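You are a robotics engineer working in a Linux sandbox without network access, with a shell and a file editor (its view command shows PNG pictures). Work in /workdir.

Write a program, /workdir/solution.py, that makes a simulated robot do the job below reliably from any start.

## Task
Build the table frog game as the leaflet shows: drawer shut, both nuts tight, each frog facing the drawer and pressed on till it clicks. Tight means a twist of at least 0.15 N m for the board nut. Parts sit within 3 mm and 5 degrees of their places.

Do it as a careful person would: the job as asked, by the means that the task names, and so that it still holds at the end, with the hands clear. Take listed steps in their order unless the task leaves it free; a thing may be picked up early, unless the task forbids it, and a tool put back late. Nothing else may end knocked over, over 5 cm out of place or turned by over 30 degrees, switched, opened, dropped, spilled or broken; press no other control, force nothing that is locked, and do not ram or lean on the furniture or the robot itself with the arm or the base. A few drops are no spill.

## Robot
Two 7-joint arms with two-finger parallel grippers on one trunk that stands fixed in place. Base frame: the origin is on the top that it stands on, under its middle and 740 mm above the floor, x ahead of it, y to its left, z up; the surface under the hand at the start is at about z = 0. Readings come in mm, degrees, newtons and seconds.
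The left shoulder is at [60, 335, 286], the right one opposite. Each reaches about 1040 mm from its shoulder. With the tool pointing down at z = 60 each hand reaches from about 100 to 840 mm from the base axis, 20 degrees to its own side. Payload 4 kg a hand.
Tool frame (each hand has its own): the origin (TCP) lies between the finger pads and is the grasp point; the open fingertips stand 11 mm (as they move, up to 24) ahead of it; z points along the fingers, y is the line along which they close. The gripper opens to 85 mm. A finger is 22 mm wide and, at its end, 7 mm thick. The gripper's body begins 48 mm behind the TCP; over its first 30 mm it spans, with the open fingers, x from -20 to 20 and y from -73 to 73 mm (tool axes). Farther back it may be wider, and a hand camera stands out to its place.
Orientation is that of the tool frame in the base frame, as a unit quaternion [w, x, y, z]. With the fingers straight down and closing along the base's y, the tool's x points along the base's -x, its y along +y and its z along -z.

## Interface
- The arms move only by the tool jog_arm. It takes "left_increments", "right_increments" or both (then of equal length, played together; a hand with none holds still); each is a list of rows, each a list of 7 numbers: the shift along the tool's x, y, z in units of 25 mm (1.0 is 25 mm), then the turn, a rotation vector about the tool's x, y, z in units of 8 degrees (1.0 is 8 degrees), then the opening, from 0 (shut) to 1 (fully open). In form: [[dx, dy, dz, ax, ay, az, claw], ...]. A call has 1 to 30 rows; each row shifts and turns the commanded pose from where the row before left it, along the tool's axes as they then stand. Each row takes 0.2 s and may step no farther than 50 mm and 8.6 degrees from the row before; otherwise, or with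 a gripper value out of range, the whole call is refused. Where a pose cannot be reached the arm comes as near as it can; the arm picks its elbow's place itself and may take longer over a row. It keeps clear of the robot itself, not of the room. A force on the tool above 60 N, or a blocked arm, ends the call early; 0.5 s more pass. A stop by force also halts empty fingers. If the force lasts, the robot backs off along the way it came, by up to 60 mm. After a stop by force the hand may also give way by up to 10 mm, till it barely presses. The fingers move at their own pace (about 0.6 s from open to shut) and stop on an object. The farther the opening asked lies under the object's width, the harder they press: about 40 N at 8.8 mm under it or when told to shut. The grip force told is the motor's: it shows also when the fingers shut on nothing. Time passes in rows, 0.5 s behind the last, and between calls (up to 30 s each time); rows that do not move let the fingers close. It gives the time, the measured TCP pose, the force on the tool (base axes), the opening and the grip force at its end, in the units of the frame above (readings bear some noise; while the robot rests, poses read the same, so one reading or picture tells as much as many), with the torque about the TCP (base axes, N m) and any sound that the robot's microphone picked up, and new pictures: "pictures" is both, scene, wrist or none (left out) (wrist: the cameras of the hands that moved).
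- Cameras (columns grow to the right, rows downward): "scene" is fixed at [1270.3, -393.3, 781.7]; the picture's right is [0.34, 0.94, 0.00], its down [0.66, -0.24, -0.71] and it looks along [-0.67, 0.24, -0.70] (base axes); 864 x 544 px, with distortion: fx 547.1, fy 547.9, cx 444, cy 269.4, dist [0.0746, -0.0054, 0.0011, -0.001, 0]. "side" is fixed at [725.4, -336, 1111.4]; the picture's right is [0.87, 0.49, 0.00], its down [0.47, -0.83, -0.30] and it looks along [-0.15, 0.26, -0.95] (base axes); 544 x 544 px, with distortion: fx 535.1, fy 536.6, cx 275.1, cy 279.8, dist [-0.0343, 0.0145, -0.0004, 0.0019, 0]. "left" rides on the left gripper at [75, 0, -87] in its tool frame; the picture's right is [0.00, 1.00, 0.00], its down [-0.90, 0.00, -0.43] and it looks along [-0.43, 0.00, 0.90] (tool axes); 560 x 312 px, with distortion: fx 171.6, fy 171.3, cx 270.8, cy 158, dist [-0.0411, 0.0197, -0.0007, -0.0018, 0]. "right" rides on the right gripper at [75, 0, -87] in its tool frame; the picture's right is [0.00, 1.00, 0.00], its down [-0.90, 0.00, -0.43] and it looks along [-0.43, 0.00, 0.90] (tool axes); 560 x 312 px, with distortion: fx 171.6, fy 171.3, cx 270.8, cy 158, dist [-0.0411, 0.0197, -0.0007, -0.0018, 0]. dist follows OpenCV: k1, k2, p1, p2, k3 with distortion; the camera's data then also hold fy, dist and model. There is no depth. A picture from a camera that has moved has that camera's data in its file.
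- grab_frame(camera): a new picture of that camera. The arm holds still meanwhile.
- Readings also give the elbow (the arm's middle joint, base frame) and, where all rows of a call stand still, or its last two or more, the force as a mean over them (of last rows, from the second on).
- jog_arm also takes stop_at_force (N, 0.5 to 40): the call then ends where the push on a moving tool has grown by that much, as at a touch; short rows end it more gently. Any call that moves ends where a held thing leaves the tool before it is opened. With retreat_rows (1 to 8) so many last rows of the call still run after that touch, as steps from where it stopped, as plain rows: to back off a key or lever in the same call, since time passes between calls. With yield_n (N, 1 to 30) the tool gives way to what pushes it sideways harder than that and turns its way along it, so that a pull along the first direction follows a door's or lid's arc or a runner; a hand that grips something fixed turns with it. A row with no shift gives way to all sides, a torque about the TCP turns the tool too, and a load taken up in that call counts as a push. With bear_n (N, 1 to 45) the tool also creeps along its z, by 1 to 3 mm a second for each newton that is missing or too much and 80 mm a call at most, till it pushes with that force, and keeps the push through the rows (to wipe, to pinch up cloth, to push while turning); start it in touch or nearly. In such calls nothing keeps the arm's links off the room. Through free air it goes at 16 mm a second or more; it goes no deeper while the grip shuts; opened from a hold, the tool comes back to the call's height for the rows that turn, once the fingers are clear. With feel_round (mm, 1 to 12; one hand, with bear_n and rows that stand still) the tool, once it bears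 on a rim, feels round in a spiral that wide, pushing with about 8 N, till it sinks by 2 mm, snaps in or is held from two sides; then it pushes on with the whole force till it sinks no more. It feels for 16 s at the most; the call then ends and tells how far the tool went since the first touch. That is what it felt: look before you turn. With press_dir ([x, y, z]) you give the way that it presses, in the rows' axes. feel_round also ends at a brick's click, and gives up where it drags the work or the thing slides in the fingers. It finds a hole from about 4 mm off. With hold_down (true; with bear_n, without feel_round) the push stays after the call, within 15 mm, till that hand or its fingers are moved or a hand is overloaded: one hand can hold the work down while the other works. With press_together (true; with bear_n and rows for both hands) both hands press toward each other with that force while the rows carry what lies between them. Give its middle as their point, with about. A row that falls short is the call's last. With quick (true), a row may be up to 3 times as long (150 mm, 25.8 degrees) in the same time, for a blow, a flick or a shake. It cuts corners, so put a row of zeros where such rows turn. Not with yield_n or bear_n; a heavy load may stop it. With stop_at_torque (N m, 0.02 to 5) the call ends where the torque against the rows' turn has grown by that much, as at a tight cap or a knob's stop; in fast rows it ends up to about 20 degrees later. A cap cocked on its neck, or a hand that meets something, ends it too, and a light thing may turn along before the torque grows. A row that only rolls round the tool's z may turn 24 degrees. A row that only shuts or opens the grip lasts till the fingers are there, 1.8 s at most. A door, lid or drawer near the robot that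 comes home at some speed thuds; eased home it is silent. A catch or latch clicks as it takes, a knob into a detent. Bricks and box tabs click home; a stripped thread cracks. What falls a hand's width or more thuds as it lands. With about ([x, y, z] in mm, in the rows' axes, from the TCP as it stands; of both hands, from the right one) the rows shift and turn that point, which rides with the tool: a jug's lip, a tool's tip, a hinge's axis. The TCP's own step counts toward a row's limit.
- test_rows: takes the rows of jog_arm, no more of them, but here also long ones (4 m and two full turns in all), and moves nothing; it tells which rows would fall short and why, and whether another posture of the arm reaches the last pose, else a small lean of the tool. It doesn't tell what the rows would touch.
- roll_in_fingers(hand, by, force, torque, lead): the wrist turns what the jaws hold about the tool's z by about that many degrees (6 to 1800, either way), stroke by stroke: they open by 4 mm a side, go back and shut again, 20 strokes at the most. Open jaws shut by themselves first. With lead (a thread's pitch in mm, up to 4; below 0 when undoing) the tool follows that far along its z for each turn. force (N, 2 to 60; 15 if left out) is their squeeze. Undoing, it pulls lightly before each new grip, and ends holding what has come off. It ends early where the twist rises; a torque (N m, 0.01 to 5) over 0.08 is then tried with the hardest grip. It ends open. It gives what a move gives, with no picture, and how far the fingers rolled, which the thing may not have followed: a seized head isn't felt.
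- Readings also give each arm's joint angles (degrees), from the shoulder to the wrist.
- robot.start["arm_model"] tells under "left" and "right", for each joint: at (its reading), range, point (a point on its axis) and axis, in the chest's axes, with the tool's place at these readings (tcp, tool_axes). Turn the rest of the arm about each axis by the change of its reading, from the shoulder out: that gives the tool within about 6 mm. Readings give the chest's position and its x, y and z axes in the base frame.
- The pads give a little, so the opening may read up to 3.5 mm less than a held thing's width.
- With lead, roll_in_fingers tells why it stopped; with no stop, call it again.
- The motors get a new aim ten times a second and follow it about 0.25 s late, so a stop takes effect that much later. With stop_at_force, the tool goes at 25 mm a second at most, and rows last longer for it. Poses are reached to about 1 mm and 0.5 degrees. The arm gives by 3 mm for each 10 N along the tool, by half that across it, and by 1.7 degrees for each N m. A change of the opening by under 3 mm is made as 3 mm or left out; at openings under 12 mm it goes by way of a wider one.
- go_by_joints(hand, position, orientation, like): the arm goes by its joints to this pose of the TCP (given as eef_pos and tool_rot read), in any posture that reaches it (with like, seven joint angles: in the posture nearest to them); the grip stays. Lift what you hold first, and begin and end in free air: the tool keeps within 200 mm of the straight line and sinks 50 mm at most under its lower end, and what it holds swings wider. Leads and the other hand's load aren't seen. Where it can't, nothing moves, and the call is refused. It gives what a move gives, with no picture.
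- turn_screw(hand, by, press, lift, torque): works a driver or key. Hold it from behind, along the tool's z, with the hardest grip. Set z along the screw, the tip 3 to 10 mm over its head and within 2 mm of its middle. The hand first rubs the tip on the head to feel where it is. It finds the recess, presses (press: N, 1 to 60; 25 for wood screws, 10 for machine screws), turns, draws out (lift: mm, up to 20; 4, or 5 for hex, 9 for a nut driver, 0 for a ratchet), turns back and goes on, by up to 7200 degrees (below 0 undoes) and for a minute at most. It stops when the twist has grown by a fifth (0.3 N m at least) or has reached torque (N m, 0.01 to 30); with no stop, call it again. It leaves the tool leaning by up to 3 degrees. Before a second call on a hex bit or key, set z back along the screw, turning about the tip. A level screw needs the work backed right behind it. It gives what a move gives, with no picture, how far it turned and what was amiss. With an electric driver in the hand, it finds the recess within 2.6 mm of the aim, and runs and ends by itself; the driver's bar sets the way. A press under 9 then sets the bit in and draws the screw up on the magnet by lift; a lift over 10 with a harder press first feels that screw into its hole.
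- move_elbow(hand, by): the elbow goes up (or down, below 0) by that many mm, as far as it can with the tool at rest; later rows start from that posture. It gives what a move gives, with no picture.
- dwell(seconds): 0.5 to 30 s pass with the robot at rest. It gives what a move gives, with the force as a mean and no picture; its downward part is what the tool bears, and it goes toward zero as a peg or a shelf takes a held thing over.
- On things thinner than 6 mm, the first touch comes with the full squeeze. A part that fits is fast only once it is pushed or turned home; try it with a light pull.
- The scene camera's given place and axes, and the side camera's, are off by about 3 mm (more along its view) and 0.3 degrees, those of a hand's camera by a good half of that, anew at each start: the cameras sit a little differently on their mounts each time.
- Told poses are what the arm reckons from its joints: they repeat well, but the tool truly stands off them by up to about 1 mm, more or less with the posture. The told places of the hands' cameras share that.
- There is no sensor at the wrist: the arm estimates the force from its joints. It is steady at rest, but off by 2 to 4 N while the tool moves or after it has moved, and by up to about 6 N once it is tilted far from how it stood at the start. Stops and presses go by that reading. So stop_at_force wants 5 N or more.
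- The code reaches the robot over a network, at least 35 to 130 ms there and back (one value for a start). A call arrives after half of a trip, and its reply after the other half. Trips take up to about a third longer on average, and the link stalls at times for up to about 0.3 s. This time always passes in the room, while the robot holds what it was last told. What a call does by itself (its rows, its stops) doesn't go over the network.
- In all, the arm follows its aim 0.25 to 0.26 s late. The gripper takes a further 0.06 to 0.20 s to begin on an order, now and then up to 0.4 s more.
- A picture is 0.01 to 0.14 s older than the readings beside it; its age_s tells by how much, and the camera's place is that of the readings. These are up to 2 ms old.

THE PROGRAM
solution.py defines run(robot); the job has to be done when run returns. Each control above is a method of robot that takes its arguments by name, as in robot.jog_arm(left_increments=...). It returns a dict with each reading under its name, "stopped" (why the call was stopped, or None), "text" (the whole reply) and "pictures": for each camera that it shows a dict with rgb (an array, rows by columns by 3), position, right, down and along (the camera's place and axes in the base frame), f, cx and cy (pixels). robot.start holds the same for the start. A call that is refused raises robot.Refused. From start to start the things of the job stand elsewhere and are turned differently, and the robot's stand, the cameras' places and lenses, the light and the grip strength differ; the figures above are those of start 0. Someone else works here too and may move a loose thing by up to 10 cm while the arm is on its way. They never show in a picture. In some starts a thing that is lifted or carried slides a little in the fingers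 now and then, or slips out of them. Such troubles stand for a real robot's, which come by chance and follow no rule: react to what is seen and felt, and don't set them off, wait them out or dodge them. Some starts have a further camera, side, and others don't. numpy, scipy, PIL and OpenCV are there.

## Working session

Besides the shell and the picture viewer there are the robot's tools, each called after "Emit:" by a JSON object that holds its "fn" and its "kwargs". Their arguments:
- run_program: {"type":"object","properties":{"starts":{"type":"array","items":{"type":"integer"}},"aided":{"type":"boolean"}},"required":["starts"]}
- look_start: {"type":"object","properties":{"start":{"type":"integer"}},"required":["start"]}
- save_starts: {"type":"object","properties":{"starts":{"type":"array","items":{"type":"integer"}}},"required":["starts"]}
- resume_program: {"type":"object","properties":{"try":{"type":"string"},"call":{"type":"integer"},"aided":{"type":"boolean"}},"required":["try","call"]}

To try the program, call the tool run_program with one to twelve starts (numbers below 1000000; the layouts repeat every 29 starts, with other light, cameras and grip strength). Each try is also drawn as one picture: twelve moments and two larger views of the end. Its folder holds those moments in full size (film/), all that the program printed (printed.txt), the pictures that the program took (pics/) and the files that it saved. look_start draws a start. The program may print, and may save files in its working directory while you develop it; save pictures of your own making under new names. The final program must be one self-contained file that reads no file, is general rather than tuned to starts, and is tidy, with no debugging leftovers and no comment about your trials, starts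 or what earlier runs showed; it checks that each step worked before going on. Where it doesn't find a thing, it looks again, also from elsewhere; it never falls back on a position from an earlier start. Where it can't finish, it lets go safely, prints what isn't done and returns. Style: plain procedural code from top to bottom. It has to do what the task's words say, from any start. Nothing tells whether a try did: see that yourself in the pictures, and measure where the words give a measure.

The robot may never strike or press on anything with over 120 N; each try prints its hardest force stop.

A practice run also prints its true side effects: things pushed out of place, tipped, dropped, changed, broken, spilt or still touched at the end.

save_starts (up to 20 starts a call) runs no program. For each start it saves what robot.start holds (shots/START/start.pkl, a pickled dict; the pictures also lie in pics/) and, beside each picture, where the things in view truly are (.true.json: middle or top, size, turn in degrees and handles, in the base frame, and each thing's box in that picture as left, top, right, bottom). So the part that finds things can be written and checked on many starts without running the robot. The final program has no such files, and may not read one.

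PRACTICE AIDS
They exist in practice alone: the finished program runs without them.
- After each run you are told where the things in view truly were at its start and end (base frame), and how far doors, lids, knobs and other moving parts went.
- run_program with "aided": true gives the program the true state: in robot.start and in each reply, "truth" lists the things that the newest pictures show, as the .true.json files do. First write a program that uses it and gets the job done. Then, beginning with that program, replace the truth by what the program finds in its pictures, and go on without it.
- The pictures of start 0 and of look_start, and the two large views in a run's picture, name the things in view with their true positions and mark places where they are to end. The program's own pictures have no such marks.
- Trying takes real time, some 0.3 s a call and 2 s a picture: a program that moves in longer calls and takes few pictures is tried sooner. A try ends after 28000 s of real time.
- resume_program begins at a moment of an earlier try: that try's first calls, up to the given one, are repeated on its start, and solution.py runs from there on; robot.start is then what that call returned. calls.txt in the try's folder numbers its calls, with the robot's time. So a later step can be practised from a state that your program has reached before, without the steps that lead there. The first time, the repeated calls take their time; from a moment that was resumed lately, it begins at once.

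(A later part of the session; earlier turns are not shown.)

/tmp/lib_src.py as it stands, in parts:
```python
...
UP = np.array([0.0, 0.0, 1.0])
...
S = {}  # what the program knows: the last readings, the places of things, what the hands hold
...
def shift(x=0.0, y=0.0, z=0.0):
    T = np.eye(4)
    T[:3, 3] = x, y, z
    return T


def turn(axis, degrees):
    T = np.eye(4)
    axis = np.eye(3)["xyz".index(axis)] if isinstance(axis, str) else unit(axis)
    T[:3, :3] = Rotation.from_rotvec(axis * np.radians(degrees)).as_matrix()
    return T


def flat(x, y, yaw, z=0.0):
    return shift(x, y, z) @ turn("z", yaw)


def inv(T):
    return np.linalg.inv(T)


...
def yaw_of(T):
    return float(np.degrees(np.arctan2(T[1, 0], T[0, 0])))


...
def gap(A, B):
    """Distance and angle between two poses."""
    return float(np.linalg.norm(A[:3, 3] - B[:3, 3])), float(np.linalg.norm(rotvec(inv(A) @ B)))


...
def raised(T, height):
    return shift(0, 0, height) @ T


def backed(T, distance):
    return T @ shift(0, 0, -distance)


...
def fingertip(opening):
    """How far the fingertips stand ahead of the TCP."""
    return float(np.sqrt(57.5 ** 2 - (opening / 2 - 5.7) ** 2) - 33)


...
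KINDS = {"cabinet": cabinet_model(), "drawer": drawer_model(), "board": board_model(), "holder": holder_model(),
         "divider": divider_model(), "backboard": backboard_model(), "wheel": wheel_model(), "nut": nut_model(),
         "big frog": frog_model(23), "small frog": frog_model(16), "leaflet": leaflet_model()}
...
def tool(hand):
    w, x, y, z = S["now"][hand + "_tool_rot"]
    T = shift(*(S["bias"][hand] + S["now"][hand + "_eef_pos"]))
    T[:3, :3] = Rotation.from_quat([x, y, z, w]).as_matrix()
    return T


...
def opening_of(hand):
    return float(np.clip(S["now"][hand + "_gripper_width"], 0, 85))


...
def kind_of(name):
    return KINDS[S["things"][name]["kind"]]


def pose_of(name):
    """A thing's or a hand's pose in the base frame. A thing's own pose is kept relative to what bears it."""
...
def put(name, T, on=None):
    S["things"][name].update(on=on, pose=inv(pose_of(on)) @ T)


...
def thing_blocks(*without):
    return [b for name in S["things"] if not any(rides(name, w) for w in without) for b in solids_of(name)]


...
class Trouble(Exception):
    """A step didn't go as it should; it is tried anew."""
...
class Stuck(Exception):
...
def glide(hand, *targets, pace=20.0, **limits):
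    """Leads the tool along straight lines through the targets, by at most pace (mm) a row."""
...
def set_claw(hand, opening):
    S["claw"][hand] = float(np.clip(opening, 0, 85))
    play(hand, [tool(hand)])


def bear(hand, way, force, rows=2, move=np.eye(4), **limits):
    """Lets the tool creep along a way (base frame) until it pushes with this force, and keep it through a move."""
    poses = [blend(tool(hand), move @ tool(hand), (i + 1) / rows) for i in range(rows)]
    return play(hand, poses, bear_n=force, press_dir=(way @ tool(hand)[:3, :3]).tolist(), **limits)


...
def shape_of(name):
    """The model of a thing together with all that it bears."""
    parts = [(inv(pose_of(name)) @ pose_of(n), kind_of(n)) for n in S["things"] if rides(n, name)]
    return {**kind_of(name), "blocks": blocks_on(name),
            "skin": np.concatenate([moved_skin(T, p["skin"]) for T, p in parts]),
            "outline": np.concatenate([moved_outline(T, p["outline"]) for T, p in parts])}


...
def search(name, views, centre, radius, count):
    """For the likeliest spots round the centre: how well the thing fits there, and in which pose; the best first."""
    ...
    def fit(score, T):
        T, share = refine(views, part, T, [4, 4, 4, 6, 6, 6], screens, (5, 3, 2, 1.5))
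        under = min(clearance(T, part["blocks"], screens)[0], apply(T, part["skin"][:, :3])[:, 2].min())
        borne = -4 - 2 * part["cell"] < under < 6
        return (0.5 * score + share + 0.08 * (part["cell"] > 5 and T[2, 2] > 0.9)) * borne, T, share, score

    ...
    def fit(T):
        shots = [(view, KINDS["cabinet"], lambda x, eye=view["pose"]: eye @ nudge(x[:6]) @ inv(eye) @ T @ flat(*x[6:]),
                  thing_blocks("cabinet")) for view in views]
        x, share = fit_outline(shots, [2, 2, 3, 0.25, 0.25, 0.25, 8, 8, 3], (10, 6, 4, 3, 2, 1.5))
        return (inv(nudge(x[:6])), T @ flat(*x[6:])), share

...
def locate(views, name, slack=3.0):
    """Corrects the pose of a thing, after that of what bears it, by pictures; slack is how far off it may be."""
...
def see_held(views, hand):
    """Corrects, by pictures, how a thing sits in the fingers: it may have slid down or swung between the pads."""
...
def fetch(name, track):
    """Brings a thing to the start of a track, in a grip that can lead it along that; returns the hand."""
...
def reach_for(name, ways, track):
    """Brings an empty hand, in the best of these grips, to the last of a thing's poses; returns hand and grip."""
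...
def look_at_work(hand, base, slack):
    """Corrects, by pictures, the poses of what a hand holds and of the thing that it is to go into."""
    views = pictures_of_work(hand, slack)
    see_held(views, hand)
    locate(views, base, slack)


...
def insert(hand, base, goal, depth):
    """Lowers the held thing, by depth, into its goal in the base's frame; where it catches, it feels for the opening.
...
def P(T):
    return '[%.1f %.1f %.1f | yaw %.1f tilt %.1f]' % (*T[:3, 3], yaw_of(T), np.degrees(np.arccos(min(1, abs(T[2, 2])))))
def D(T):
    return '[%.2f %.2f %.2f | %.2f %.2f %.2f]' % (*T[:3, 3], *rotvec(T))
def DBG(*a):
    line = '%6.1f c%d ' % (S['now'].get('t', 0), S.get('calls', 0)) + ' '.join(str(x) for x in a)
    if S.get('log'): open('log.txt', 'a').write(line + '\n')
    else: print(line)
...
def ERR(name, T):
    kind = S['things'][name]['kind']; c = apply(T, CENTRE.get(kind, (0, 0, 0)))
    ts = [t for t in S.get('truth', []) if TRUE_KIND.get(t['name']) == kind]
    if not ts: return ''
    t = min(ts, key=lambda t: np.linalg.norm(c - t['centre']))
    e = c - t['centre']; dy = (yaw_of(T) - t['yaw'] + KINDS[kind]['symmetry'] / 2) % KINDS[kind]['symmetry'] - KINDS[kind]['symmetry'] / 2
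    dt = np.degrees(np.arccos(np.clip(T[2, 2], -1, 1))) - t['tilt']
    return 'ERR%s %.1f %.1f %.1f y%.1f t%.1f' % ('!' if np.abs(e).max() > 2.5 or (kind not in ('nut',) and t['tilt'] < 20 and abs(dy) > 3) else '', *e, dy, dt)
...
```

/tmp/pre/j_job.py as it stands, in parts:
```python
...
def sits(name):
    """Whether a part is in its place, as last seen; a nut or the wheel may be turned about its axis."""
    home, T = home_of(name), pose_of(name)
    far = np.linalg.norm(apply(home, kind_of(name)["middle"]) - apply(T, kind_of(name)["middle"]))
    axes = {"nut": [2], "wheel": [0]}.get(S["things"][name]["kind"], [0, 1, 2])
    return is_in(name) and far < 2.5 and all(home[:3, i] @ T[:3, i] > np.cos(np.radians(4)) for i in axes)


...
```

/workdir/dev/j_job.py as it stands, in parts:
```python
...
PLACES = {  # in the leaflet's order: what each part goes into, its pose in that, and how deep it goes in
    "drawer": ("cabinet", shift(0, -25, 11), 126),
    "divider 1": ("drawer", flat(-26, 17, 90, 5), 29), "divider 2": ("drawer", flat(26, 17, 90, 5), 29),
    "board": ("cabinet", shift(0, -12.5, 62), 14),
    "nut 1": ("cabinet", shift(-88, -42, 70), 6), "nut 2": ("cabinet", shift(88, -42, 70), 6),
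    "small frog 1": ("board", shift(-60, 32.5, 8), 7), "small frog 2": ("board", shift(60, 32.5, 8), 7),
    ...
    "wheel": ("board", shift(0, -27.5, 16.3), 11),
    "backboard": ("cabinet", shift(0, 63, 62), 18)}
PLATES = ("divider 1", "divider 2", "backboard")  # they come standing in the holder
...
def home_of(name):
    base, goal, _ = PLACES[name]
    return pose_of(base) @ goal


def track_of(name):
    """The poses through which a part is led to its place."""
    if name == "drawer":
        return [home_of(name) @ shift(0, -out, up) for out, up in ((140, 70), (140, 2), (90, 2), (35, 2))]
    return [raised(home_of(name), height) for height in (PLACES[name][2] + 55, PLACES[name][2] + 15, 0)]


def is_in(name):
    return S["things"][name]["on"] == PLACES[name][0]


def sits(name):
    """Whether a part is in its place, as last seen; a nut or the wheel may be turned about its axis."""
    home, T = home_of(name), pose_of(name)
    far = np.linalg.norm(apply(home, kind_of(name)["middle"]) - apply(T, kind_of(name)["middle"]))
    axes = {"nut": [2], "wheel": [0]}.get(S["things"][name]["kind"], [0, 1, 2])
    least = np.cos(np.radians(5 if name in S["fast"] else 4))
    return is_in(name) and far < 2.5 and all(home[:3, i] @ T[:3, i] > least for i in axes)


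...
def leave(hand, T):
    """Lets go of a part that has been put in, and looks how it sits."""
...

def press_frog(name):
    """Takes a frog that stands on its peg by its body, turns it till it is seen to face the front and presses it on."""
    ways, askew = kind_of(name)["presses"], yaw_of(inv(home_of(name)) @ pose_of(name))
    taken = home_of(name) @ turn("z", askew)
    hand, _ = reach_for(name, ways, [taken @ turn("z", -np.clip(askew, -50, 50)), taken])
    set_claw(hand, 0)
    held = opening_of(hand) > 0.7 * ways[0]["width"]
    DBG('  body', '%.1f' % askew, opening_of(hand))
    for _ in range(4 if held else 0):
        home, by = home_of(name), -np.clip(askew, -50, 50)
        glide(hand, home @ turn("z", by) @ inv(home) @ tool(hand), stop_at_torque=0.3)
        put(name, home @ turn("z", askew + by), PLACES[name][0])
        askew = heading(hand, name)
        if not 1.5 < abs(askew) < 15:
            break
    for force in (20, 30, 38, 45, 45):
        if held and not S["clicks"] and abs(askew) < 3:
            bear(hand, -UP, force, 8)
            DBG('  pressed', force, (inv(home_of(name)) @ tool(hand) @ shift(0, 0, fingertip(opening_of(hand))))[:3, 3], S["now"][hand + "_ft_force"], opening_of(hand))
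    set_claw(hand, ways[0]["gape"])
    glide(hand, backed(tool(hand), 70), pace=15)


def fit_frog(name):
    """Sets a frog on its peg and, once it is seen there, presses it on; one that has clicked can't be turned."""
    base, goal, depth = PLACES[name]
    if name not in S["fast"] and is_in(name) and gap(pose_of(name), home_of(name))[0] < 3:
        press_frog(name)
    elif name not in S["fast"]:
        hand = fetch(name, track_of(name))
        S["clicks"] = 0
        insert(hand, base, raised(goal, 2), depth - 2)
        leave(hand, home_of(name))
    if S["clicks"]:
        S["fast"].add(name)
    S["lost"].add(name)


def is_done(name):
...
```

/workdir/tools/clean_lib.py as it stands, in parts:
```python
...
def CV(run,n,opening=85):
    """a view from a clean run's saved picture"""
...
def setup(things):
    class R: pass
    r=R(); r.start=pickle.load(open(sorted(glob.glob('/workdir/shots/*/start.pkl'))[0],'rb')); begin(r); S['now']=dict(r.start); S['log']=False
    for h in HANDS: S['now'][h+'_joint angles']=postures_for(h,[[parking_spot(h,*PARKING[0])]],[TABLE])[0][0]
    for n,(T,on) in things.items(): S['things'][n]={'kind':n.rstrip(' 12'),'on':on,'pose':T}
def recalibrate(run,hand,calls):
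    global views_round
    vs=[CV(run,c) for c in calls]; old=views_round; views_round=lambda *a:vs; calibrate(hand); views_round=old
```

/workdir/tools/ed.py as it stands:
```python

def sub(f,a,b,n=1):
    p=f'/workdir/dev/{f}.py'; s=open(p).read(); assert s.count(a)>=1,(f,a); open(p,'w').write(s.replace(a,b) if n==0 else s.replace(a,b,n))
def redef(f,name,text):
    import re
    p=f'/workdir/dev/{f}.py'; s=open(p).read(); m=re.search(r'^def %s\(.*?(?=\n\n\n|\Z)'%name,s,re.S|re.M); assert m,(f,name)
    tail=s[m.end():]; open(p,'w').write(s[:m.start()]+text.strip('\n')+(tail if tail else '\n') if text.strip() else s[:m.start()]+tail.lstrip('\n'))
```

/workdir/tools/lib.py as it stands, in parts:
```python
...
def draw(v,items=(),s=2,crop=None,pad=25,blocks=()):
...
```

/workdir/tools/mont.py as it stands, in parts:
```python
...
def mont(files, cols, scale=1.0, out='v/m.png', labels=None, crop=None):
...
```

```bash
cd /workdir && cat > /tmp/f4.py <<'E'
import glob,re,numpy as np
rows=[]
for f in sorted(glob.glob('runs/02[2-9]_*/log.txt')+glob.glob('runs/030_*/log.txt')):
    L=open(f).read().split('\n'); est={}
    for i,l in enumerate(L):
        if '  body' in l:
            a=float(l.split()[3])
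            pre=[x for x in L[max(0,i-12):i] if re.search('locate .*frog.*ERR',x)]
            post=[x for x in L[i:i+25] if re.search('locate .*frog.*ERR',x)]
            pr=[x for x in L[i:i+9] if 'pressed' in x]
            if not pre or not post or not pr: continue
            g=lambda x:float(re.search(r' y(-?[\d.]+) t',x).group(1)); d=lambda x:float(re.search(r'\| \S+ \S+ (\S+)\]',x).group(1))
            before=a-g(pre[-1]); after=d(post[0])-g(post[0])
            n=[float(x) for x in re.findall(r'-?\d+\.?\d*',pr[-1].split('pressed')[1])]
            rows.append([after-(before-a),'big' in pre[-1],*n[:7]])
A=np.array(rows)
np.set_printoptions(precision=1,suppress=True,linewidth=150)
for big in (0,1):
  for F in (20,30,38,45):
    m=(A[:,2]==F)&(A[:,1]==big)
    if m.any(): print('big',big,'F',F,m.sum(),'rms %.2f max %.1f'%(np.sqrt((A[m,0]**2).mean()),np.abs(A[m,0]).max()),'z',A[m,5].mean().round(1),A[m,5].min(), 'corr x %.2f'%np.corrcoef(A[m,0],A[m,3])[0,1] if m.sum()>3 else '')
print(A[np.argsort(-np.abs(A[:,0]))[:14]]); print(A[np.argsort(A[:,5])[:14]])
E
python3 /tmp/f4.py
```

```text
big 0 F 20 17 rms 0.82 max 1.8 z 12.6 11.78 corr x 0.65
big 0 F 30 46 rms 0.88 max 2.9 z 11.4 9.05 corr x 0.60
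big 0 F 38 20 rms 0.68 max 1.3 z 10.6 8.36 corr x -0.05
big 0 F 45 1 rms 0.35 max 0.4 z 10.8 10.83 
big 1 F 20 8 rms 0.64 max 1.4 z 13.0 11.77 corr x 0.81
big 1 F 30 19 rms 0.83 max 2.0 z 12.0 9.79 corr x 0.34
big 1 F 38 11 rms 0.77 max 1.7 z 11.0 9.14 corr x 0.27
big 1 F 45 2 rms 0.62 max 0.8 z 10.8 10.11 
[[  2.9   0.   30.    0.6  -0.5  10.2  -8.3  -1.6  30.6]
 [ -2.    1.   30.   -0.8   0.4  12.8  -9.2   4.1  31.2]
 [ -1.9   1.   30.   -0.3  -0.5  11.6  -5.5   3.9  29.1]
 [  1.9   0.   30.    0.5  -0.2  13.5  -5.9  -1.7  30.5]
 [  1.8   0.   20.    0.7   0.   12.9  -7.4  -0.5  20.1]
 [ -1.8   0.   30.   -0.1  -0.   10.5  -7.5  -6.   29.9]
 [  1.7   1.   38.    0.8   0.7  10.2 -10.2  -5.1  37.6]
 [  1.6   0.   30.    1.5   0.4  11.2  -5.    1.3  29.7]
 [ -1.6   0.   30.   -1.1  -0.1  12.3  -8.5  -6.5  30.4]
 [  1.5   0.   20.    1.4  -0.5  11.8  -7.7  -2.8  19.9]
 [ -1.5   0.   20.    0.   -0.   11.9  -3.   -4.1  19. ]
 [ -1.4   1.   20.   -1.5  -0.1  11.8 -10.1  -5.6  20.2]
 [ -1.4   0.   30.   -0.8  -0.2  11.2  -5.5   3.4  29. ]
 [ -1.3   0.   38.   -0.6   0.7   9.1  -9.9  -9.4  38.3]]
[[ -0.3   0.   38.    0.2  -0.4   8.4  -6.3  -3.7  37.4]
 [ -0.9   0.   38.    1.   -1.    8.8  -2.8  12.6  37.3]
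 [ -0.3   0.   38.   -0.5   0.1   9.  -10.2  -3.1  38.5]
 [  0.3   0.   30.    0.2   1.4   9.1 -10.9  -6.7  27.8]
 [ -1.2   0.   38.   -0.3   0.6   9.1  -9.7  -5.8  39.2]
 [ -1.3   0.   38.   -0.6   0.7   9.1  -9.9  -9.4  38.3]
 [ -0.9   1.   38.   -0.4   0.3   9.1  -5.7  -5.8  37.4]
 [ -1.1   0.   30.   -0.6   0.2   9.3 -10.9  -6.6  30.6]
 [  0.5   0.   38.    0.3  -1.1   9.5 -12.7  -5.   37.8]
 [ -0.1   0.   30.   -0.4   0.8   9.5  -5.4  -3.4  27.8]
 [ -0.3   0.   30.   -0.9  -0.9   9.7  -9.4  -4.9  30.8]
 [ -0.    1.   30.   -0.5   1.    9.8 -10.5  -7.3  31.3]
 [ -0.6   0.   30.    0.3  -1.1   9.9  -5.8  -2.4  29.9]
 [  0.    0.   30.   -0.    0.5   9.9  -9.1  -4.2  29.9]]
```

```bash
cd /workdir && cp bak/dev_031/j_job.py dev/j_job.py && cat > /tmp/e1.py <<'E'
exec(open('/workdir/tools/ed.py').read())
redef('j_job','fit_frog','''def press_frog(name):
    """Takes a frog on its peg by its body and turns it to the front; if it took only a small turn, presses it on."""
    askew = yaw_of(inv(home_of(name)) @ pose_of(name))
    taken = home_of(name) @ turn("z", askew)
    righted = taken @ turn("z", -np.clip(askew, -50, 50) * (0.7 if abs(askew) < 3 else 1))  # it is seen to about 1 degree
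    hand, grip = reach_for(name, kind_of(name)["presses"], [righted, taken])
    set_claw(hand, 0)
    if opening_of(hand) < 0.7 * kind_of(name)["presses"][0]["width"]:
        S["lost"].add(name)
        raise Trouble(f"the fingers didn't get hold of the {name}")
    DBG('  body', '%.1f' % askew, D(inv(taken @ grip) @ tool(hand)), opening_of(hand))
    glide(hand, tool(hand) @ inv(taken @ grip) @ righted @ grip, stop_at_torque=0.3)
    put(name, righted, PLACES[name][0])
    for force in (20, 30, 38, 45, 45):
        if not S["clicks"] and abs(askew) < 3:
            bear(hand, -UP, force, 8)
            DBG('  pressed', force, (inv(home_of(name)) @ tool(hand) @ shift(0, 0, fingertip(opening_of(hand))))[:3, 3], S["now"][hand + "_ft_force"], opening_of(hand))
    set_claw(hand, kind_of(name)["presses"][0]["gape"])
    glide(hand, backed(tool(hand), 70), pace=15)


def fit_frog(name):
    """Sets a frog on its peg and, once it is seen there, presses it on; after its click it can't be turned any more."""
    base, goal, depth = PLACES[name]
    on_peg = is_in(name) and gap(pose_of(name), home_of(name))[0] < 3
    clicked = name in S["fast"]
    if on_peg and not clicked:
        press_frog(name)
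    elif not clicked:
        hand = fetch(name, track_of(name))
        S["clicks"] = 0
        insert(hand, base, raised(goal, 2), depth - 2)
        leave(hand, home_of(name))
    if S["clicks"]:
        S["fast"].add(name)
    S["lost"].add(name)
    return on_peg and clicked
''')
sub('j_job','''    return is_in(name) and far < 2.5 and all(home[:3, i] @ T[:3, i] > np.cos(np.radians(4)) for i in axes)''',
'''    least = np.cos(np.radians(5 if name in S["fast"] else 4))
    return is_in(name) and far < 2.5 and all(home[:3, i] @ T[:3, i] > least for i in axes)''')
E
python3 /tmp/e1.py; for f in runs/0{28,29,30}_*/log.txt; do grep -B12 -A8 "nut down" $f | grep -E "locate (cabinet|nut)|aim|nut down|held" | cut -c1-125 | sed "s|^|$(echo $f | cut -d/ -f2 | sed s/start//) |"; done > /tmp/nuts.txt; grep "locate cabinet" /tmp/nuts.txt | awk '{print $6}' | sort | uniq -c | head -40; grep "nut down" /tmp/nuts.txt | awk '{print $0}' | cut -c1-110 | head -70
```

```text
      1 0.51
      1 0.53
      1 0.55
      3 0.57
      1 0.58
      2 0.59
      4 0.60
      1 0.61
      1 0.62
      1 0.63
      3 0.64
      3 0.65
      4 0.66
      1 0.67
      1 0.69
      5 0.70
      4 0.72
      2 0.73
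      3 0.74
      1 0.75
      3 0.76
      4 0.77
      4 0.78
      2 0.79
      2 0.80
      4 0.81
      5 0.82
      6 0.83
      4 0.84
     11 0.85
     13 0.86
      6 0.87
     11 0.88
      7 0.89
      6 0.90
      8 0.91
      7 0.92
      2 0.93
      1 0.94
      1 0.95
028_29  652.3 c269   nut down [-0.07 0.09 5.79 | 0.21 -0.10 -0.05] [0.9, 0.0, -0.2]
028_29  896.2 c303   nut down [-0.75 0.98 6.79 | 0.05 0.17 0.19] [-0.3, -0.2, 0.3]
028_29 1368.7 c347   nut down [0.31 -0.30 6.49 | 0.03 0.07 0.28] [0.5, 1.9, 1.3]
028_30  618.1 c264   nut down [-0.38 -0.09 5.41 | 0.16 -0.09 -0.09] [-0.2, -2.4, 0.8]
028_30  855.0 c297   nut down [-0.35 0.25 5.49 | -0.07 0.35 0.06] [-0.1, -1.7, 0.9]
028_31  681.4 c300   nut down [-0.40 0.54 5.67 | 0.13 0.03 0.13] [1.5, 1.5, 2.6]
028_31  946.7 c349   nut down [-0.02 0.13 6.39 | 0.05 0.06 -0.01] [0.9, 0.6, -0.4]
029_33  641.9 c277   nut down [-0.27 0.29 5.68 | 0.04 0.20 -0.09] [-0.8, 1.0, 1.8]
029_34  589.4 c258   nut down [-0.35 -0.21 5.94 | 0.15 0.05 -0.06] [-0.2, 1.8, 1.2]
029_35  651.6 c262   nut down [-0.15 -0.21 6.46 | -0.04 0.00 -0.00] [-0.1, 1.6, 0.2]
029_35  894.7 c295   nut down [-0.32 -0.69 7.48 | -0.21 0.06 0.16] [-0.2, 0.3, 1.2]
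029_36  871.9 c344   nut down [-0.25 -0.15 6.15 | 0.12 0.25 0.06] [-1.5, 2.3, -1.4]
029_36 1091.1 c375   nut down [0.32 -0.07 7.24 | -0.06 0.10 -0.09] [-2.0, 1.3, 0.8]
029_37  642.6 c266   nut down [-0.53 -1.13 4.70 | -0.26 0.18 -0.00] [1.3, -0.2, 1.7]
029_37  865.7 c301   nut down [-0.39 -0.26 6.94 | 0.04 0.06 0.06] [0.1, -0.7, -0.5]
029_38  555.9 c238   nut down [0.45 -0.01 5.83 | 0.14 -0.01 -0.17] [-1.3, -2.2, 2.9]
029_38  937.9 c324   nut down [0.76 -0.88 8.90 | -0.31 -0.07 0.06] [-0.7, -1.9, 2.3]
029_39  619.4 c254   nut down [-0.52 -0.09 5.25 | 0.01 -0.18 -0.04] [-1.2, 0.7, 0.1]
029_39  850.7 c285   nut down [1.11 -0.58 6.66 | 0.12 -0.48 -0.16] [1.2, 1.6, -1.4]
029_40  724.5 c297   nut down [-0.13 -0.03 6.29 | 0.12 0.07 -0.09] [1.9, 0.7, 0.0]
029_40  959.2 c327   nut down [-0.66 -0.89 7.24 | -0.09 -0.00 -0.03] [3.1, 1.1, -3.9]
029_41 1559.7 c633   nut down [0.22 -0.32 5.45 | -0.15 0.05 -0.10] [-0.2, 1.5, 0.3]
029_41 1784.4 c664   nut down [1.03 -0.07 5.69 | -0.04 -0.06 0.22] [-1.4, 0.1, -0.6]
029_42  770.2 c321   nut down [0.39 -0.27 5.30 | 0.04 -0.13 0.21] [2.3, 2.0, 1.3]
029_42  989.4 c350   nut down [-0.46 0.49 6.91 | -0.06 -0.08 -0.01] [0.3, 3.1, 0.8]
029_43  602.9 c250   nut down [-0.38 -0.15 5.90 | -0.16 -0.30 0.32] [-1.5, -1.7, 2.2]
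029_43  837.8 c280   nut down [-0.39 -0.37 5.51 | 0.40 0.08 0.20] [-0.3, -1.4, 0.3]
030_44  534.5 c231   nut down [-0.55 0.09 5.17 | -0.23 -0.05 0.19] [0.9, 1.0, 0.8]
030_44  755.2 c262   nut down [-0.29 -0.25 5.47 | -0.07 -0.12 -0.39] [-1.0, 2.1, 2.1]
030_45  592.8 c264   nut down [-0.57 -0.29 5.56 | -0.12 0.00 0.08] [-0.5, -2.0, -0.8]
030_45  814.9 c294   nut down [0.25 -0.34 7.10 | 0.00 0.19 0.06] [0.9, 0.7, 1.3]
030_46  656.8 c291   nut down [-0.64 -0.41 6.53 | -0.00 0.14 0.06] [2.1, -1.3, -0.3]
030_46  892.4 c324   nut down [0.08 -0.14 5.02 | -0.06 -0.23 0.28] [0.1, 1.0, 1.5]
030_47  744.2 c310   nut down [0.02 -0.26 5.62 | 0.01 0.04 -0.04] [0.0, 0.2, 0.0]
030_47  960.4 c340   nut down [0.04 0.00 4.87 | -0.06 -0.06 -0.60] [-0.8, 0.5, 0.2]
030_48  685.0 c305   nut down [-0.46 -0.34 5.60 | 0.12 -0.09 0.19] [0.3, 1.0, 0.9]
030_48  899.8 c336   nut down [-0.03 -0.02 5.49 | 0.12 0.26 -0.01] [1.0, -0.3, 1.9]
030_49  536.1 c234   nut down [0.05 -0.11 5.75 | 0.23 0.05 0.15] [-1.3, -0.6, 0.0]
030_49  766.0 c265   nut down [-0.04 0.09 4.98 | 0.03 0.18 -0.04] [0.9, -1.5, 0.0]
030_50  791.8 c330   nut down [0.02 -0.81 6.08 | -0.11 -0.35 0.33] [-0.1, -0.5, -0.6]
030_50 1017.4 c361   nut down [0.22 0.18 5.93 | 0.25 0.16 -0.20] [1.1, 1.5, 1.4]
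030_51  651.1 c294   nut down [0.25 -0.14 5.71 | 0.12 0.09 0.35] [-1.6, -0.8, 0.3]
030_51  886.8 c326   nut down [0.15 -0.05 5.56 | -0.01 -0.01 -0.25] [-0.2, -0.5, 0.4]
030_52  541.9 c247   nut down [0.02 0.11 6.05 | -0.09 -0.20 -0.36] [0.7, 0.5, 1.3]
030_52  757.1 c278   nut down [0.01 -0.91 6.11 | -0.10 0.13 -0.11] [0.7, 1.2, 2.2]
030_53  666.4 c285   nut down [-0.04 -0.34 6.55 | 0.30 0.17 -0.00] [0.3, -0.4, 1.4]
030_53  889.6 c315   nut down [0.09 -0.16 7.33 | 0.44 -0.07 -0.13] [-0.2, 0.2, 2.0]
030_54  559.2 c221   nut down [-0.37 0.45 5.23 | -0.01 0.19 -0.07] [-1.8, 0.2, 1.3]
030_54  805.2 c251   nut down [0.00 -0.07 4.21 | -0.14 -0.12 -0.41] [-0.7, -2.0, 3.0]
030_55  615.5 c269   nut down [0.03 -0.12 5.65 | -0.21 0.44 -0.60] [-2.6, 0.9, 1.8]
030_55  839.7 c301   nut down [-0.03 -0.67 5.34 | 0.15 0.12 0.02] [2.4, 0.1, 2.0]
```

```bash
cd /workdir && cat > /tmp/n2.py <<'E'
exec(open('/workdir/tools/clean_lib.py').read())
import copy
R='31_60'
setup({'cabinet':(flat(474,35,180),None),'holder':(flat(675,-52,-11),None),'leaflet':(flat(518,271,10),None),'backboard':(shift(0,50,10),'holder')})
recalibrate(R,'right',[27,30,33,36]); recalibrate(R,'left',[41,44,47,50])
put('cabinet',flat(400,-2.5,0))
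for n in ('drawer','board'): S['things'][n]={'kind':n,'on':'cabinet','pose':PLACES[n][1]}
locate([CV(R,396)],'board')
CV(R,409,24.5)
g=KINDS['nut']['grips'][0]
S['things']['nut 1']={'kind':'nut','on':'left','pose':inv(g['pose']),'grip':g}
see_held([CV(R,409,24.5)],'left')
keep={n:dict(t) for n,t in S['things'].items()}
orig=best_fit
def margin(m):
    def bf(fit,T,step,enough,swivel=6):
        best,bonus=fit(T),m
        for aside in np.concatenate([np.diag([step, step, swivel]), -np.diag([step, step, swivel])]):
            if best[1]<enough:
                r=fit(T@flat(*aside))
                if r[1]>best[1]+bonus: best,bonus=r,0
        return best
    return bf
for m in (0,0.08,1):
    print('margin',m); best_fit=margin(m); S['things']={n:dict(t) for n,t in keep.items()}; ims=[]
    for c,sl in ((411,3),(413,1),(415,1),(417,1),(420,1)):
        v=CV(R,c,24.5); look=lambda cam:v
        look_at_work('left','cabinet',sl); print('   ',c,P(tool('left')),'nut vs home',D(inv(home_of('nut 1'))@pose_of('nut 1')),P(pose_of('cabinet')))
        ims.append(draw(v,[(KINDS['nut'],pose_of('nut 1')),(shape_of('cabinet'),pose_of('cabinet'),thing_blocks('cabinet'))],2))
mont(ims[:4],2,0.8)
E
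python3 /tmp/n2.py | grep -v held | cut -c1-170
```

```text
   0.0 c0   mount right [0.85 -0.44 0.18 | -0.14 0.03 -0.01] [473.1 34.3 0.0 | yaw 179.5 tilt 0.0] 0.88
   0.0 c0   mount left [1.72 -0.44 -3.35 | -0.03 0.07 -0.03] [472.5 34.8 0.0 | yaw 179.3 tilt 0.0] 0.87
   0.0 c0   locate cabinet 0.88 [0.82 0.87 0.10 | -0.02 -0.01 0.23]  1 
   0.0 c0   locate board 0.91 [0.02 0.22 0.40 | 0.27 -0.01 -0.07]  1 
margin 0
   0.0 c0   locate cabinet 0.52 [0.55 -0.22 -0.22 | -0.02 -0.07 -0.18]  1 
    411 [312.6 -43.6 157.4 | yaw -120.1 tilt 0.0] nut vs home [-0.68 0.48 61.29 | -0.61 1.17 59.90] [401.4 -1.8 -0.1 | yaw 0.0 tilt 0.1]
   0.0 c0   locate cabinet 0.53 [-0.19 -1.76 0.02 | 0.05 -0.00 -0.08]  1 
    413 [312.8 -44.7 106.5 | yaw -119.6 tilt 1.1] nut vs home [0.08 1.65 10.41 | -0.16 -0.15 60.44] [401.2 -3.6 -0.1 | yaw -0.0 tilt 0.1]
   0.0 c0   locate cabinet 0.53 [-0.18 -0.02 -0.04 | 0.09 0.02 -0.03]  1 
    415 [316.9 -44.2 106.3 | yaw -120.1 tilt 1.0] nut vs home [4.22 2.26 10.34 | 0.05 0.30 59.99] [401.0 -3.6 -0.1 | yaw -0.1 tilt 0.1]
   0.0 c0   locate cabinet 0.52 [0.05 0.05 -0.01 | 0.06 -0.00 0.05]  1 
    417 [312.8 -45.5 106.3 | yaw -120.1 tilt 1.0] nut vs home [0.03 1.14 10.26 | 0.06 0.16 59.91] [401.1 -3.6 -0.2 | yaw -0.0 tilt 0.2]
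   0.0 c0   locate cabinet 0.52 [-0.13 0.35 0.00 | 0.02 -0.02 -0.00]  1 
    420 [316.6 -44.1 104.1 | yaw -119.8 tilt 0.5] nut vs home [3.89 2.05 8.18 | -0.39 0.67 60.22] [400.9 -3.2 -0.2 | yaw -0.0 tilt 0.2]
margin 0.08
   0.0 c0   locate cabinet 0.52 [0.56 -0.21 -0.24 | -0.01 -0.07 -0.19]  1 
    411 [312.6 -43.6 157.4 | yaw -120.1 tilt 0.0] nut vs home [-0.67 0.45 61.32 | -0.62 1.17 59.92] [401.4 -1.8 -0.1 | yaw 0.0 tilt 0.1]
   0.0 c0   locate cabinet 0.54 [-0.21 -1.76 0.02 | 0.05 -0.00 -0.06]  1 
    413 [312.8 -44.7 106.5 | yaw -119.6 tilt 1.1] nut vs home [0.09 1.65 10.44 | -0.17 -0.15 60.44] [401.2 -3.6 -0.1 | yaw -0.0 tilt 0.1]
   0.0 c0   locate cabinet 0.53 [-0.20 -0.04 -0.03 | 0.08 0.02 -0.02]  1 
    415 [316.9 -44.2 106.3 | yaw -120.1 tilt 1.0] nut vs home [4.25 2.28 10.36 | 0.05 0.30 59.98] [401.0 -3.6 -0.2 | yaw -0.0 tilt 0.1]
   0.0 c0   locate cabinet 0.51 [0.10 0.06 -0.01 | 0.06 0.00 0.05]  1 
    417 [312.8 -45.5 106.3 | yaw -120.1 tilt 1.0] nut vs home [0.00 1.15 10.28 | 0.06 0.16 59.90] [401.1 -3.6 -0.2 | yaw 0.0 tilt 0.2]
   0.0 c0   locate cabinet 0.52 [-0.14 0.36 -0.00 | 0.02 -0.02 -0.02]  1 
    420 [316.6 -44.1 104.1 | yaw -119.8 tilt 0.5] nut vs home [3.88 2.03 8.21 | -0.40 0.68 60.23] [400.9 -3.2 -0.2 | yaw -0.0 tilt 0.2]
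margin 1
   0.0 c0   locate cabinet 0.52 [0.56 -0.21 -0.24 | -0.01 -0.07 -0.19]  1 
    411 [312.6 -43.6 157.4 | yaw -120.1 tilt 0.0] nut vs home [-0.67 0.45 61.32 | -0.62 1.17 59.92] [401.4 -1.8 -0.1 | yaw 0.0 tilt 0.1]
   0.0 c0   locate cabinet 0.34 [-0.10 0.28 0.05 | -0.06 -0.03 0.16]  1 Traceback (most recent call last):
  File "/tmp/n2.py", line 28, in <module>
    look_at_work('left','cabinet',sl); print('   ',c,P(tool('left')),'nut vs home',D(inv(home_of('nut 1'))@pose_of('nut 1')),P(pose_of('cabinet')))
    ~~~~~~~~~~~~^^^^^^^^^^^^^^^^^^^^^
  File "/tmp/lib_src.py", line 2152, in look_at_work
    locate(views, base, slack)
    ~~~~~~^^^^^^^^^^^^^^^^^^^^
  File "/tmp/lib_src.py", line 1791, in locate
    raise Trouble(f"the {name} isn't where it was")
Trouble: the cabinet isn't where it was
```

```bash
cd /workdir && sed -i 's/for m in (0,0.08,1):/for m in (0,):/; s/^mont(ims\[:4\],2,0.8)/mont([np.clip(i*1.0,0,255).astype(np.uint8) for i in ims[:2]]+[cv2.resize(np.clip(CV(R,c)["rgb"][...,::-1]*2.0,0,255).astype(np.uint8),None,fx=2,fy=2) for c in (411,413)],2,0.8)/' /tmp/n2.py && python3 /tmp/n2.py >/dev/null
```

```text
(no output)
```

View /workdir/v/m.png

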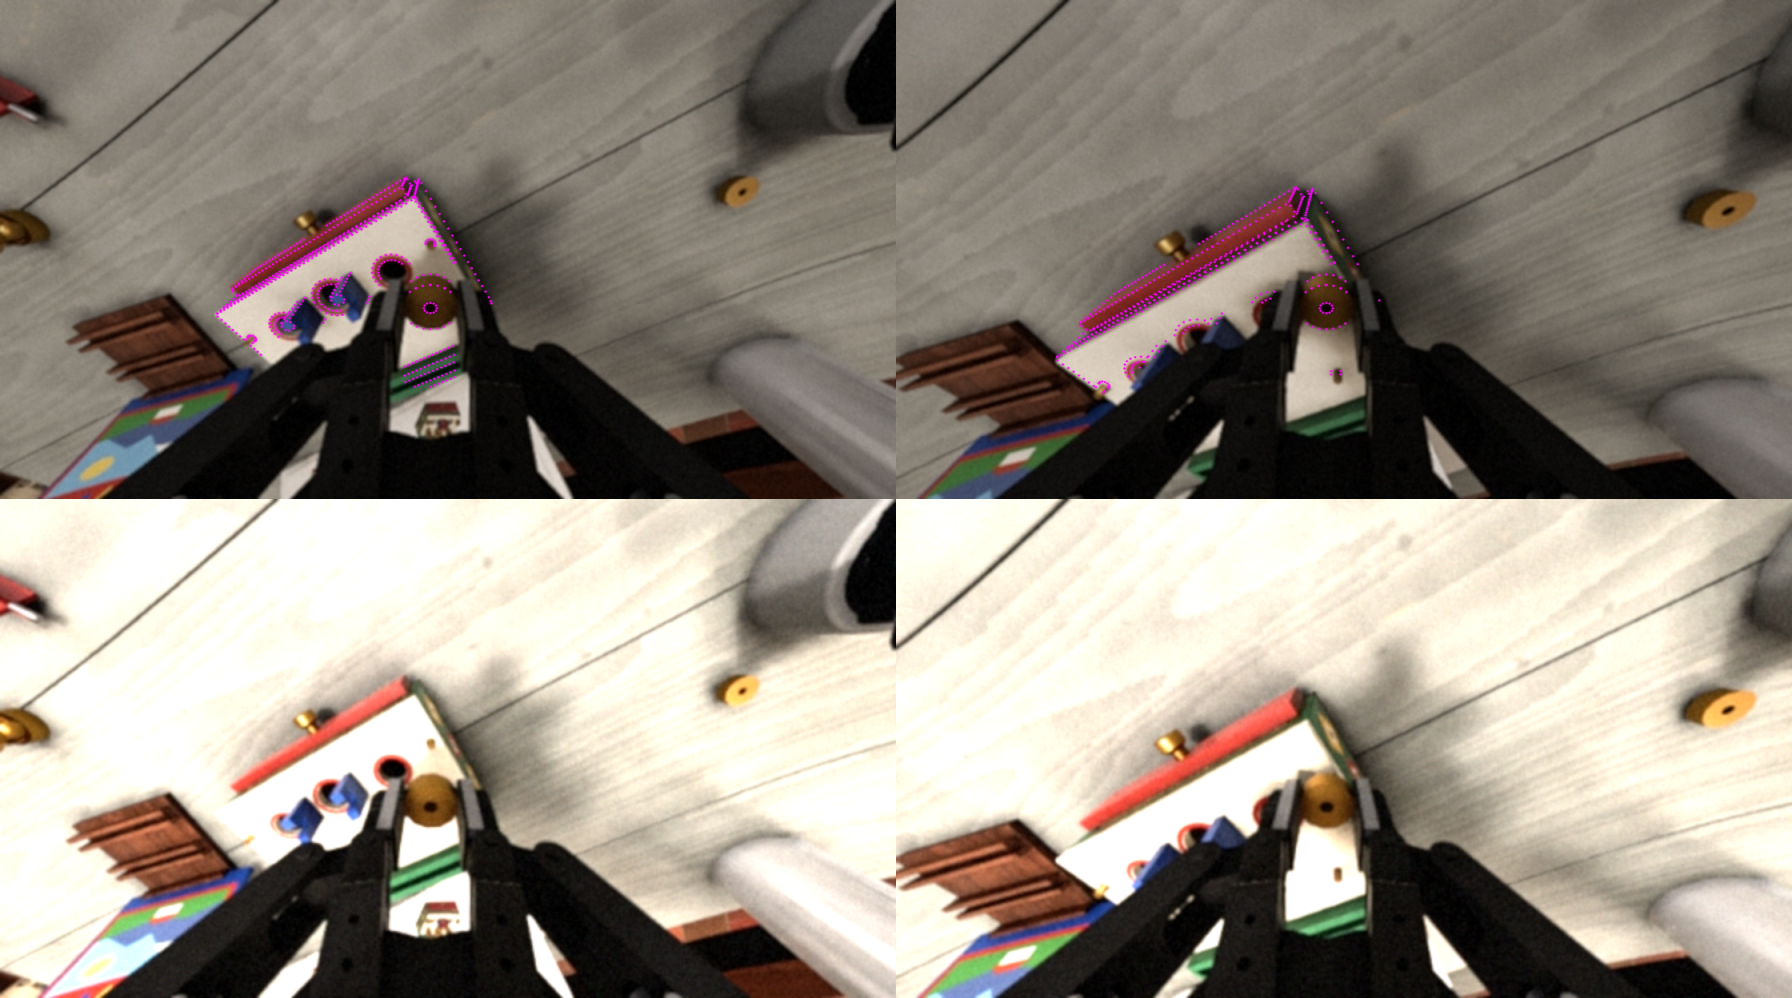

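```bash
cd /workdir && cat > /tmp/n3.py <<'E'
import glob,re,numpy as np
tot=0; non=0; aims=0
for f in sorted(glob.glob('runs/02[5-9]_*/log.txt')+glob.glob('runs/030_*/log.txt')):
    L=open(f).read().split('\n'); prev=None; run=0
    for i,l in enumerate(L):
        if '  aim' in l:
            n=[float(x) for x in re.findall(r'-?\d+\.\d+',l.split('aim')[1])]
            run=run+1 if np.linalg.norm(n[:3])<20 else 1
            if run==1: aims+=1
            if run==4 and (np.linalg.norm(n[:3])>2 or np.linalg.norm(n[3:])>1.5): non+=1; print('   not converged',f[5:16],l[:70],[x for x in L[i-6:i] if 'held' in x][-1][13:40])
        m=re.search(r'locate cabinet (\S+) \[(\S+) (\S+) (\S+) \|.*\]\s+(\d) ERR!? (\S+) (\S+) (\S+)',l)
        if m:
            v=[float(x) for x in m.groups()]
            nxt=[x for x in L[i+1:i+5] if '  aim' in x or 'nut down' in x]
            inaim=nxt and any('  aim' in x for x in L[max(0,i-5):i])
            if inaim:
                tot+=1
                if np.hypot(v[1],v[2])>1.3: print(f[5:16],l.split()[1],'share',v[0],'jump',v[1:4],'err',prev,'->',v[5:],[x for x in L[i-3:i+3] if 'held' in x][-1].split('held')[1][:12])
            prev=v[5:]
print(tot,aims,non)
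E
python3 /tmp/n3.py
```

```text
   not converged 025_start11  408.3 c140   aim [-0.43 -1.86 -0.61 | -0.22 -0.17 -0.40]  held drawer 0.91 [-0.27 0.
   not converged 025_start11 1754.4 c614   aim [-0.26 3.59 -3.49 | 6.78 0.03 -0.28]  held wheel 0.52 [2.48 -0.3
   not converged 025_start13  349.6 c123   aim [-4.48 0.16 13.55 | 0.10 -0.22 -4.89]  held drawer 0.93 [-0.15 0.
025_start14 c381 share 0.79 jump [1.31, 0.54, 0.01] err [-0.3, 0.8, 0.2] -> [1.0, 1.4, 0.2]  nut 2 0.78 
025_start15 c99 share 0.92 jump [1.1, -1.47, -0.04] err [-3.9, 4.7, 0.4] -> [-2.0, 5.0, 0.4]  drawer 0.89
   not converged 025_start15  301.1 c103   aim [-4.51 0.23 12.76 | -0.21 0.24 -5.09]  held drawer 0.88 [0.12 -0.
027_start18 c131 share 0.92 jump [0.95, 1.22, -0.1] err [0.5, 0.8, -0.1] -> [-0.8, 1.7, -0.2]  drawer 0.91
027_start18 c137 share 0.91 jump [-0.1, 1.35, -0.64] err [0.2, 1.5, 0.4] -> [-1.1, 1.4, -0.2]  drawer 0.83
027_start21 c206 share 0.79 jump [-5.66, 0.99, 0.13] err [-0.0, -0.4, 0.1] -> [-4.4, 3.2, 0.2]  drawer 0.39
   not converged 027_start21  536.3 c206   aim [6.05 -4.45 8.18 | -0.60 -0.34 -0.39]  held drawer 0.39 [2.94 -0.
   not converged 027_start21 2295.4 c898   aim [0.49 -0.36 4.06 | -0.05 0.49 -0.25]  held wheel 0.66 [-0.56 0.1
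   not converged 027_start21 2487.0 c993   aim [0.33 -2.28 -1.20 | -0.32 0.07 -0.36]  held backboard 0.55 [-1.46
028_start30 c129 share 0.85 jump [0.02, -1.97, -0.46] err [-3.9, 0.4, -1.8] -> [-2.1, -0.6, -2.3]  drawer 0.94
   not converged 028_start30  390.3 c135   aim [-4.00 0.69 13.37 | 0.22 -0.25 -4.80]  held drawer 0.74 [0.50 -0.
028_start31 c158 share 0.73 jump [-0.4, 4.79, -0.33] err [0.3, -0.8, 0.4] -> [-0.1, 4.1, 0.1]  drawer 0.88
   not converged 028_start31  449.8 c164   aim [-4.60 -0.34 13.28 | -0.04 -0.03 -5.00]  held drawer 0.81 [0.51 0.2
   not converged 029_start32  648.3 c253   aim [-1.94 -0.51 2.76 | -1.49 4.88 0.60]  held divider 1 0.81 [0.68 
029_start33 c143 share 0.82 jump [1.94, -1.53, 1.01] err [-2.8, 2.5, -1.1] -> [-0.7, 1.2, -0.1]  drawer 0.88
   not converged 029_start33  422.7 c149   aim [-3.69 0.15 12.35 | -0.00 0.23 -5.03]  held drawer 0.85 [0.44 -0.
   not converged 029_start33 1293.5 c407   aim [0.37 -0.11 -0.42 | -0.14 -0.21 -1.68]  held small frog 1 0.81 [1.
029_start34 c121 share 0.72 jump [-1.44, 1.29, 0.63] err [1.8, -0.8, -2.0] -> [0.8, -2.5, -1.4]  drawer 0.94
   not converged 029_start34  356.7 c127   aim [-4.36 -0.14 12.78 | -0.44 -0.09 -5.30]  held drawer 0.85 [0.23 -0.
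   not converged 029_start35  320.2 c110   aim [-1.54 -1.47 0.16 | 0.03 0.19 -0.29]  held drawer 0.82 [-0.34 -0
   not converged 029_start36 1723.7 c629   aim [-0.34 -0.27 -3.77 | -0.11 -0.45 -0.06]  held backboard 0.86 [-0.46
029_start37 c126 share 0.79 jump [-1.88, 1.43, -0.36] err [0.4, 0.5, 0.5] -> [-1.2, -1.4, 0.2]  drawer 0.89
   not converged 029_start37  393.0 c132   aim [-4.34 -0.15 13.02 | 0.23 -0.10 -4.63]  held drawer 0.78 [-0.05 -0
029_start37 c297 share 0.66 jump [3.09, 0.56, 0.05] err [-1.0, -2.9, -0.3] -> [-1.6, 0.2, -0.2]  nut 2 0.75 
   not converged 029_start38 1779.2 c646   aim [-13.94 0.47 -1.75 | -0.67 5.55 -2.18]  held backboard 0.81 [-2.90
029_start40 c132 share 0.86 jump [0.11, 1.65, -0.57] err [0.5, -0.3, -0.1] -> [-0.1, -1.8, -0.7]  drawer 0.89
029_start41 c500 share 0.87 jump [2.0, 0.63, 0.18] err [-2.2, 0.4, -2.0] -> [-0.1, -0.3, -1.9]  drawer 0.74
029_start41 c506 share 0.87 jump [0.39, 1.57, -0.03] err [-0.5, -0.4, -1.8] -> [0.9, 0.5, -1.8]  drawer 0.70
   not converged 029_start41 1328.2 c506   aim [-4.44 -1.36 12.99 | -0.27 -0.70 -4.68]  held drawer 0.69 [-0.52 0.
029_start42 c148 share 0.89 jump [-0.15, -1.49, -0.28] err [0.6, 2.0, -1.5] -> [0.6, 0.4, -1.7]  drawer 0.93
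   not converged 029_start42  445.6 c154   aim [-4.11 -1.07 12.53 | -0.21 0.24 -4.55]  held drawer 0.89 [0.01 0.0
   not converged 030_start44 1545.8 c564   aim [1.20 1.21 2.01 | -0.11 -0.01 -0.44]  held backboard 0.77 [-0.11
030_start48 c172 share 0.91 jump [-0.36, 1.84, -0.35] err [-0.1, 1.2, -1.6] -> [1.0, 2.6, -2.0]  drawer 0.93
030_start48 c175 share 0.86 jump [0.45, -1.36, 0.22] err [1.0, 2.6, -2.0] -> [0.4, 1.4, -1.8]  drawer 0.93
030_start48 c178 share 0.9 jump [-0.23, -1.29, 0.65] err [0.4, 1.4, -1.8] -> [-0.8, 0.7, -1.1]  drawer 0.96
   not converged 030_start55 1575.4 c574   aim [2.83 1.02 5.98 | 0.08 -2.47 0.36]  held backboard 0.93 [-1.00
643 408 21
```

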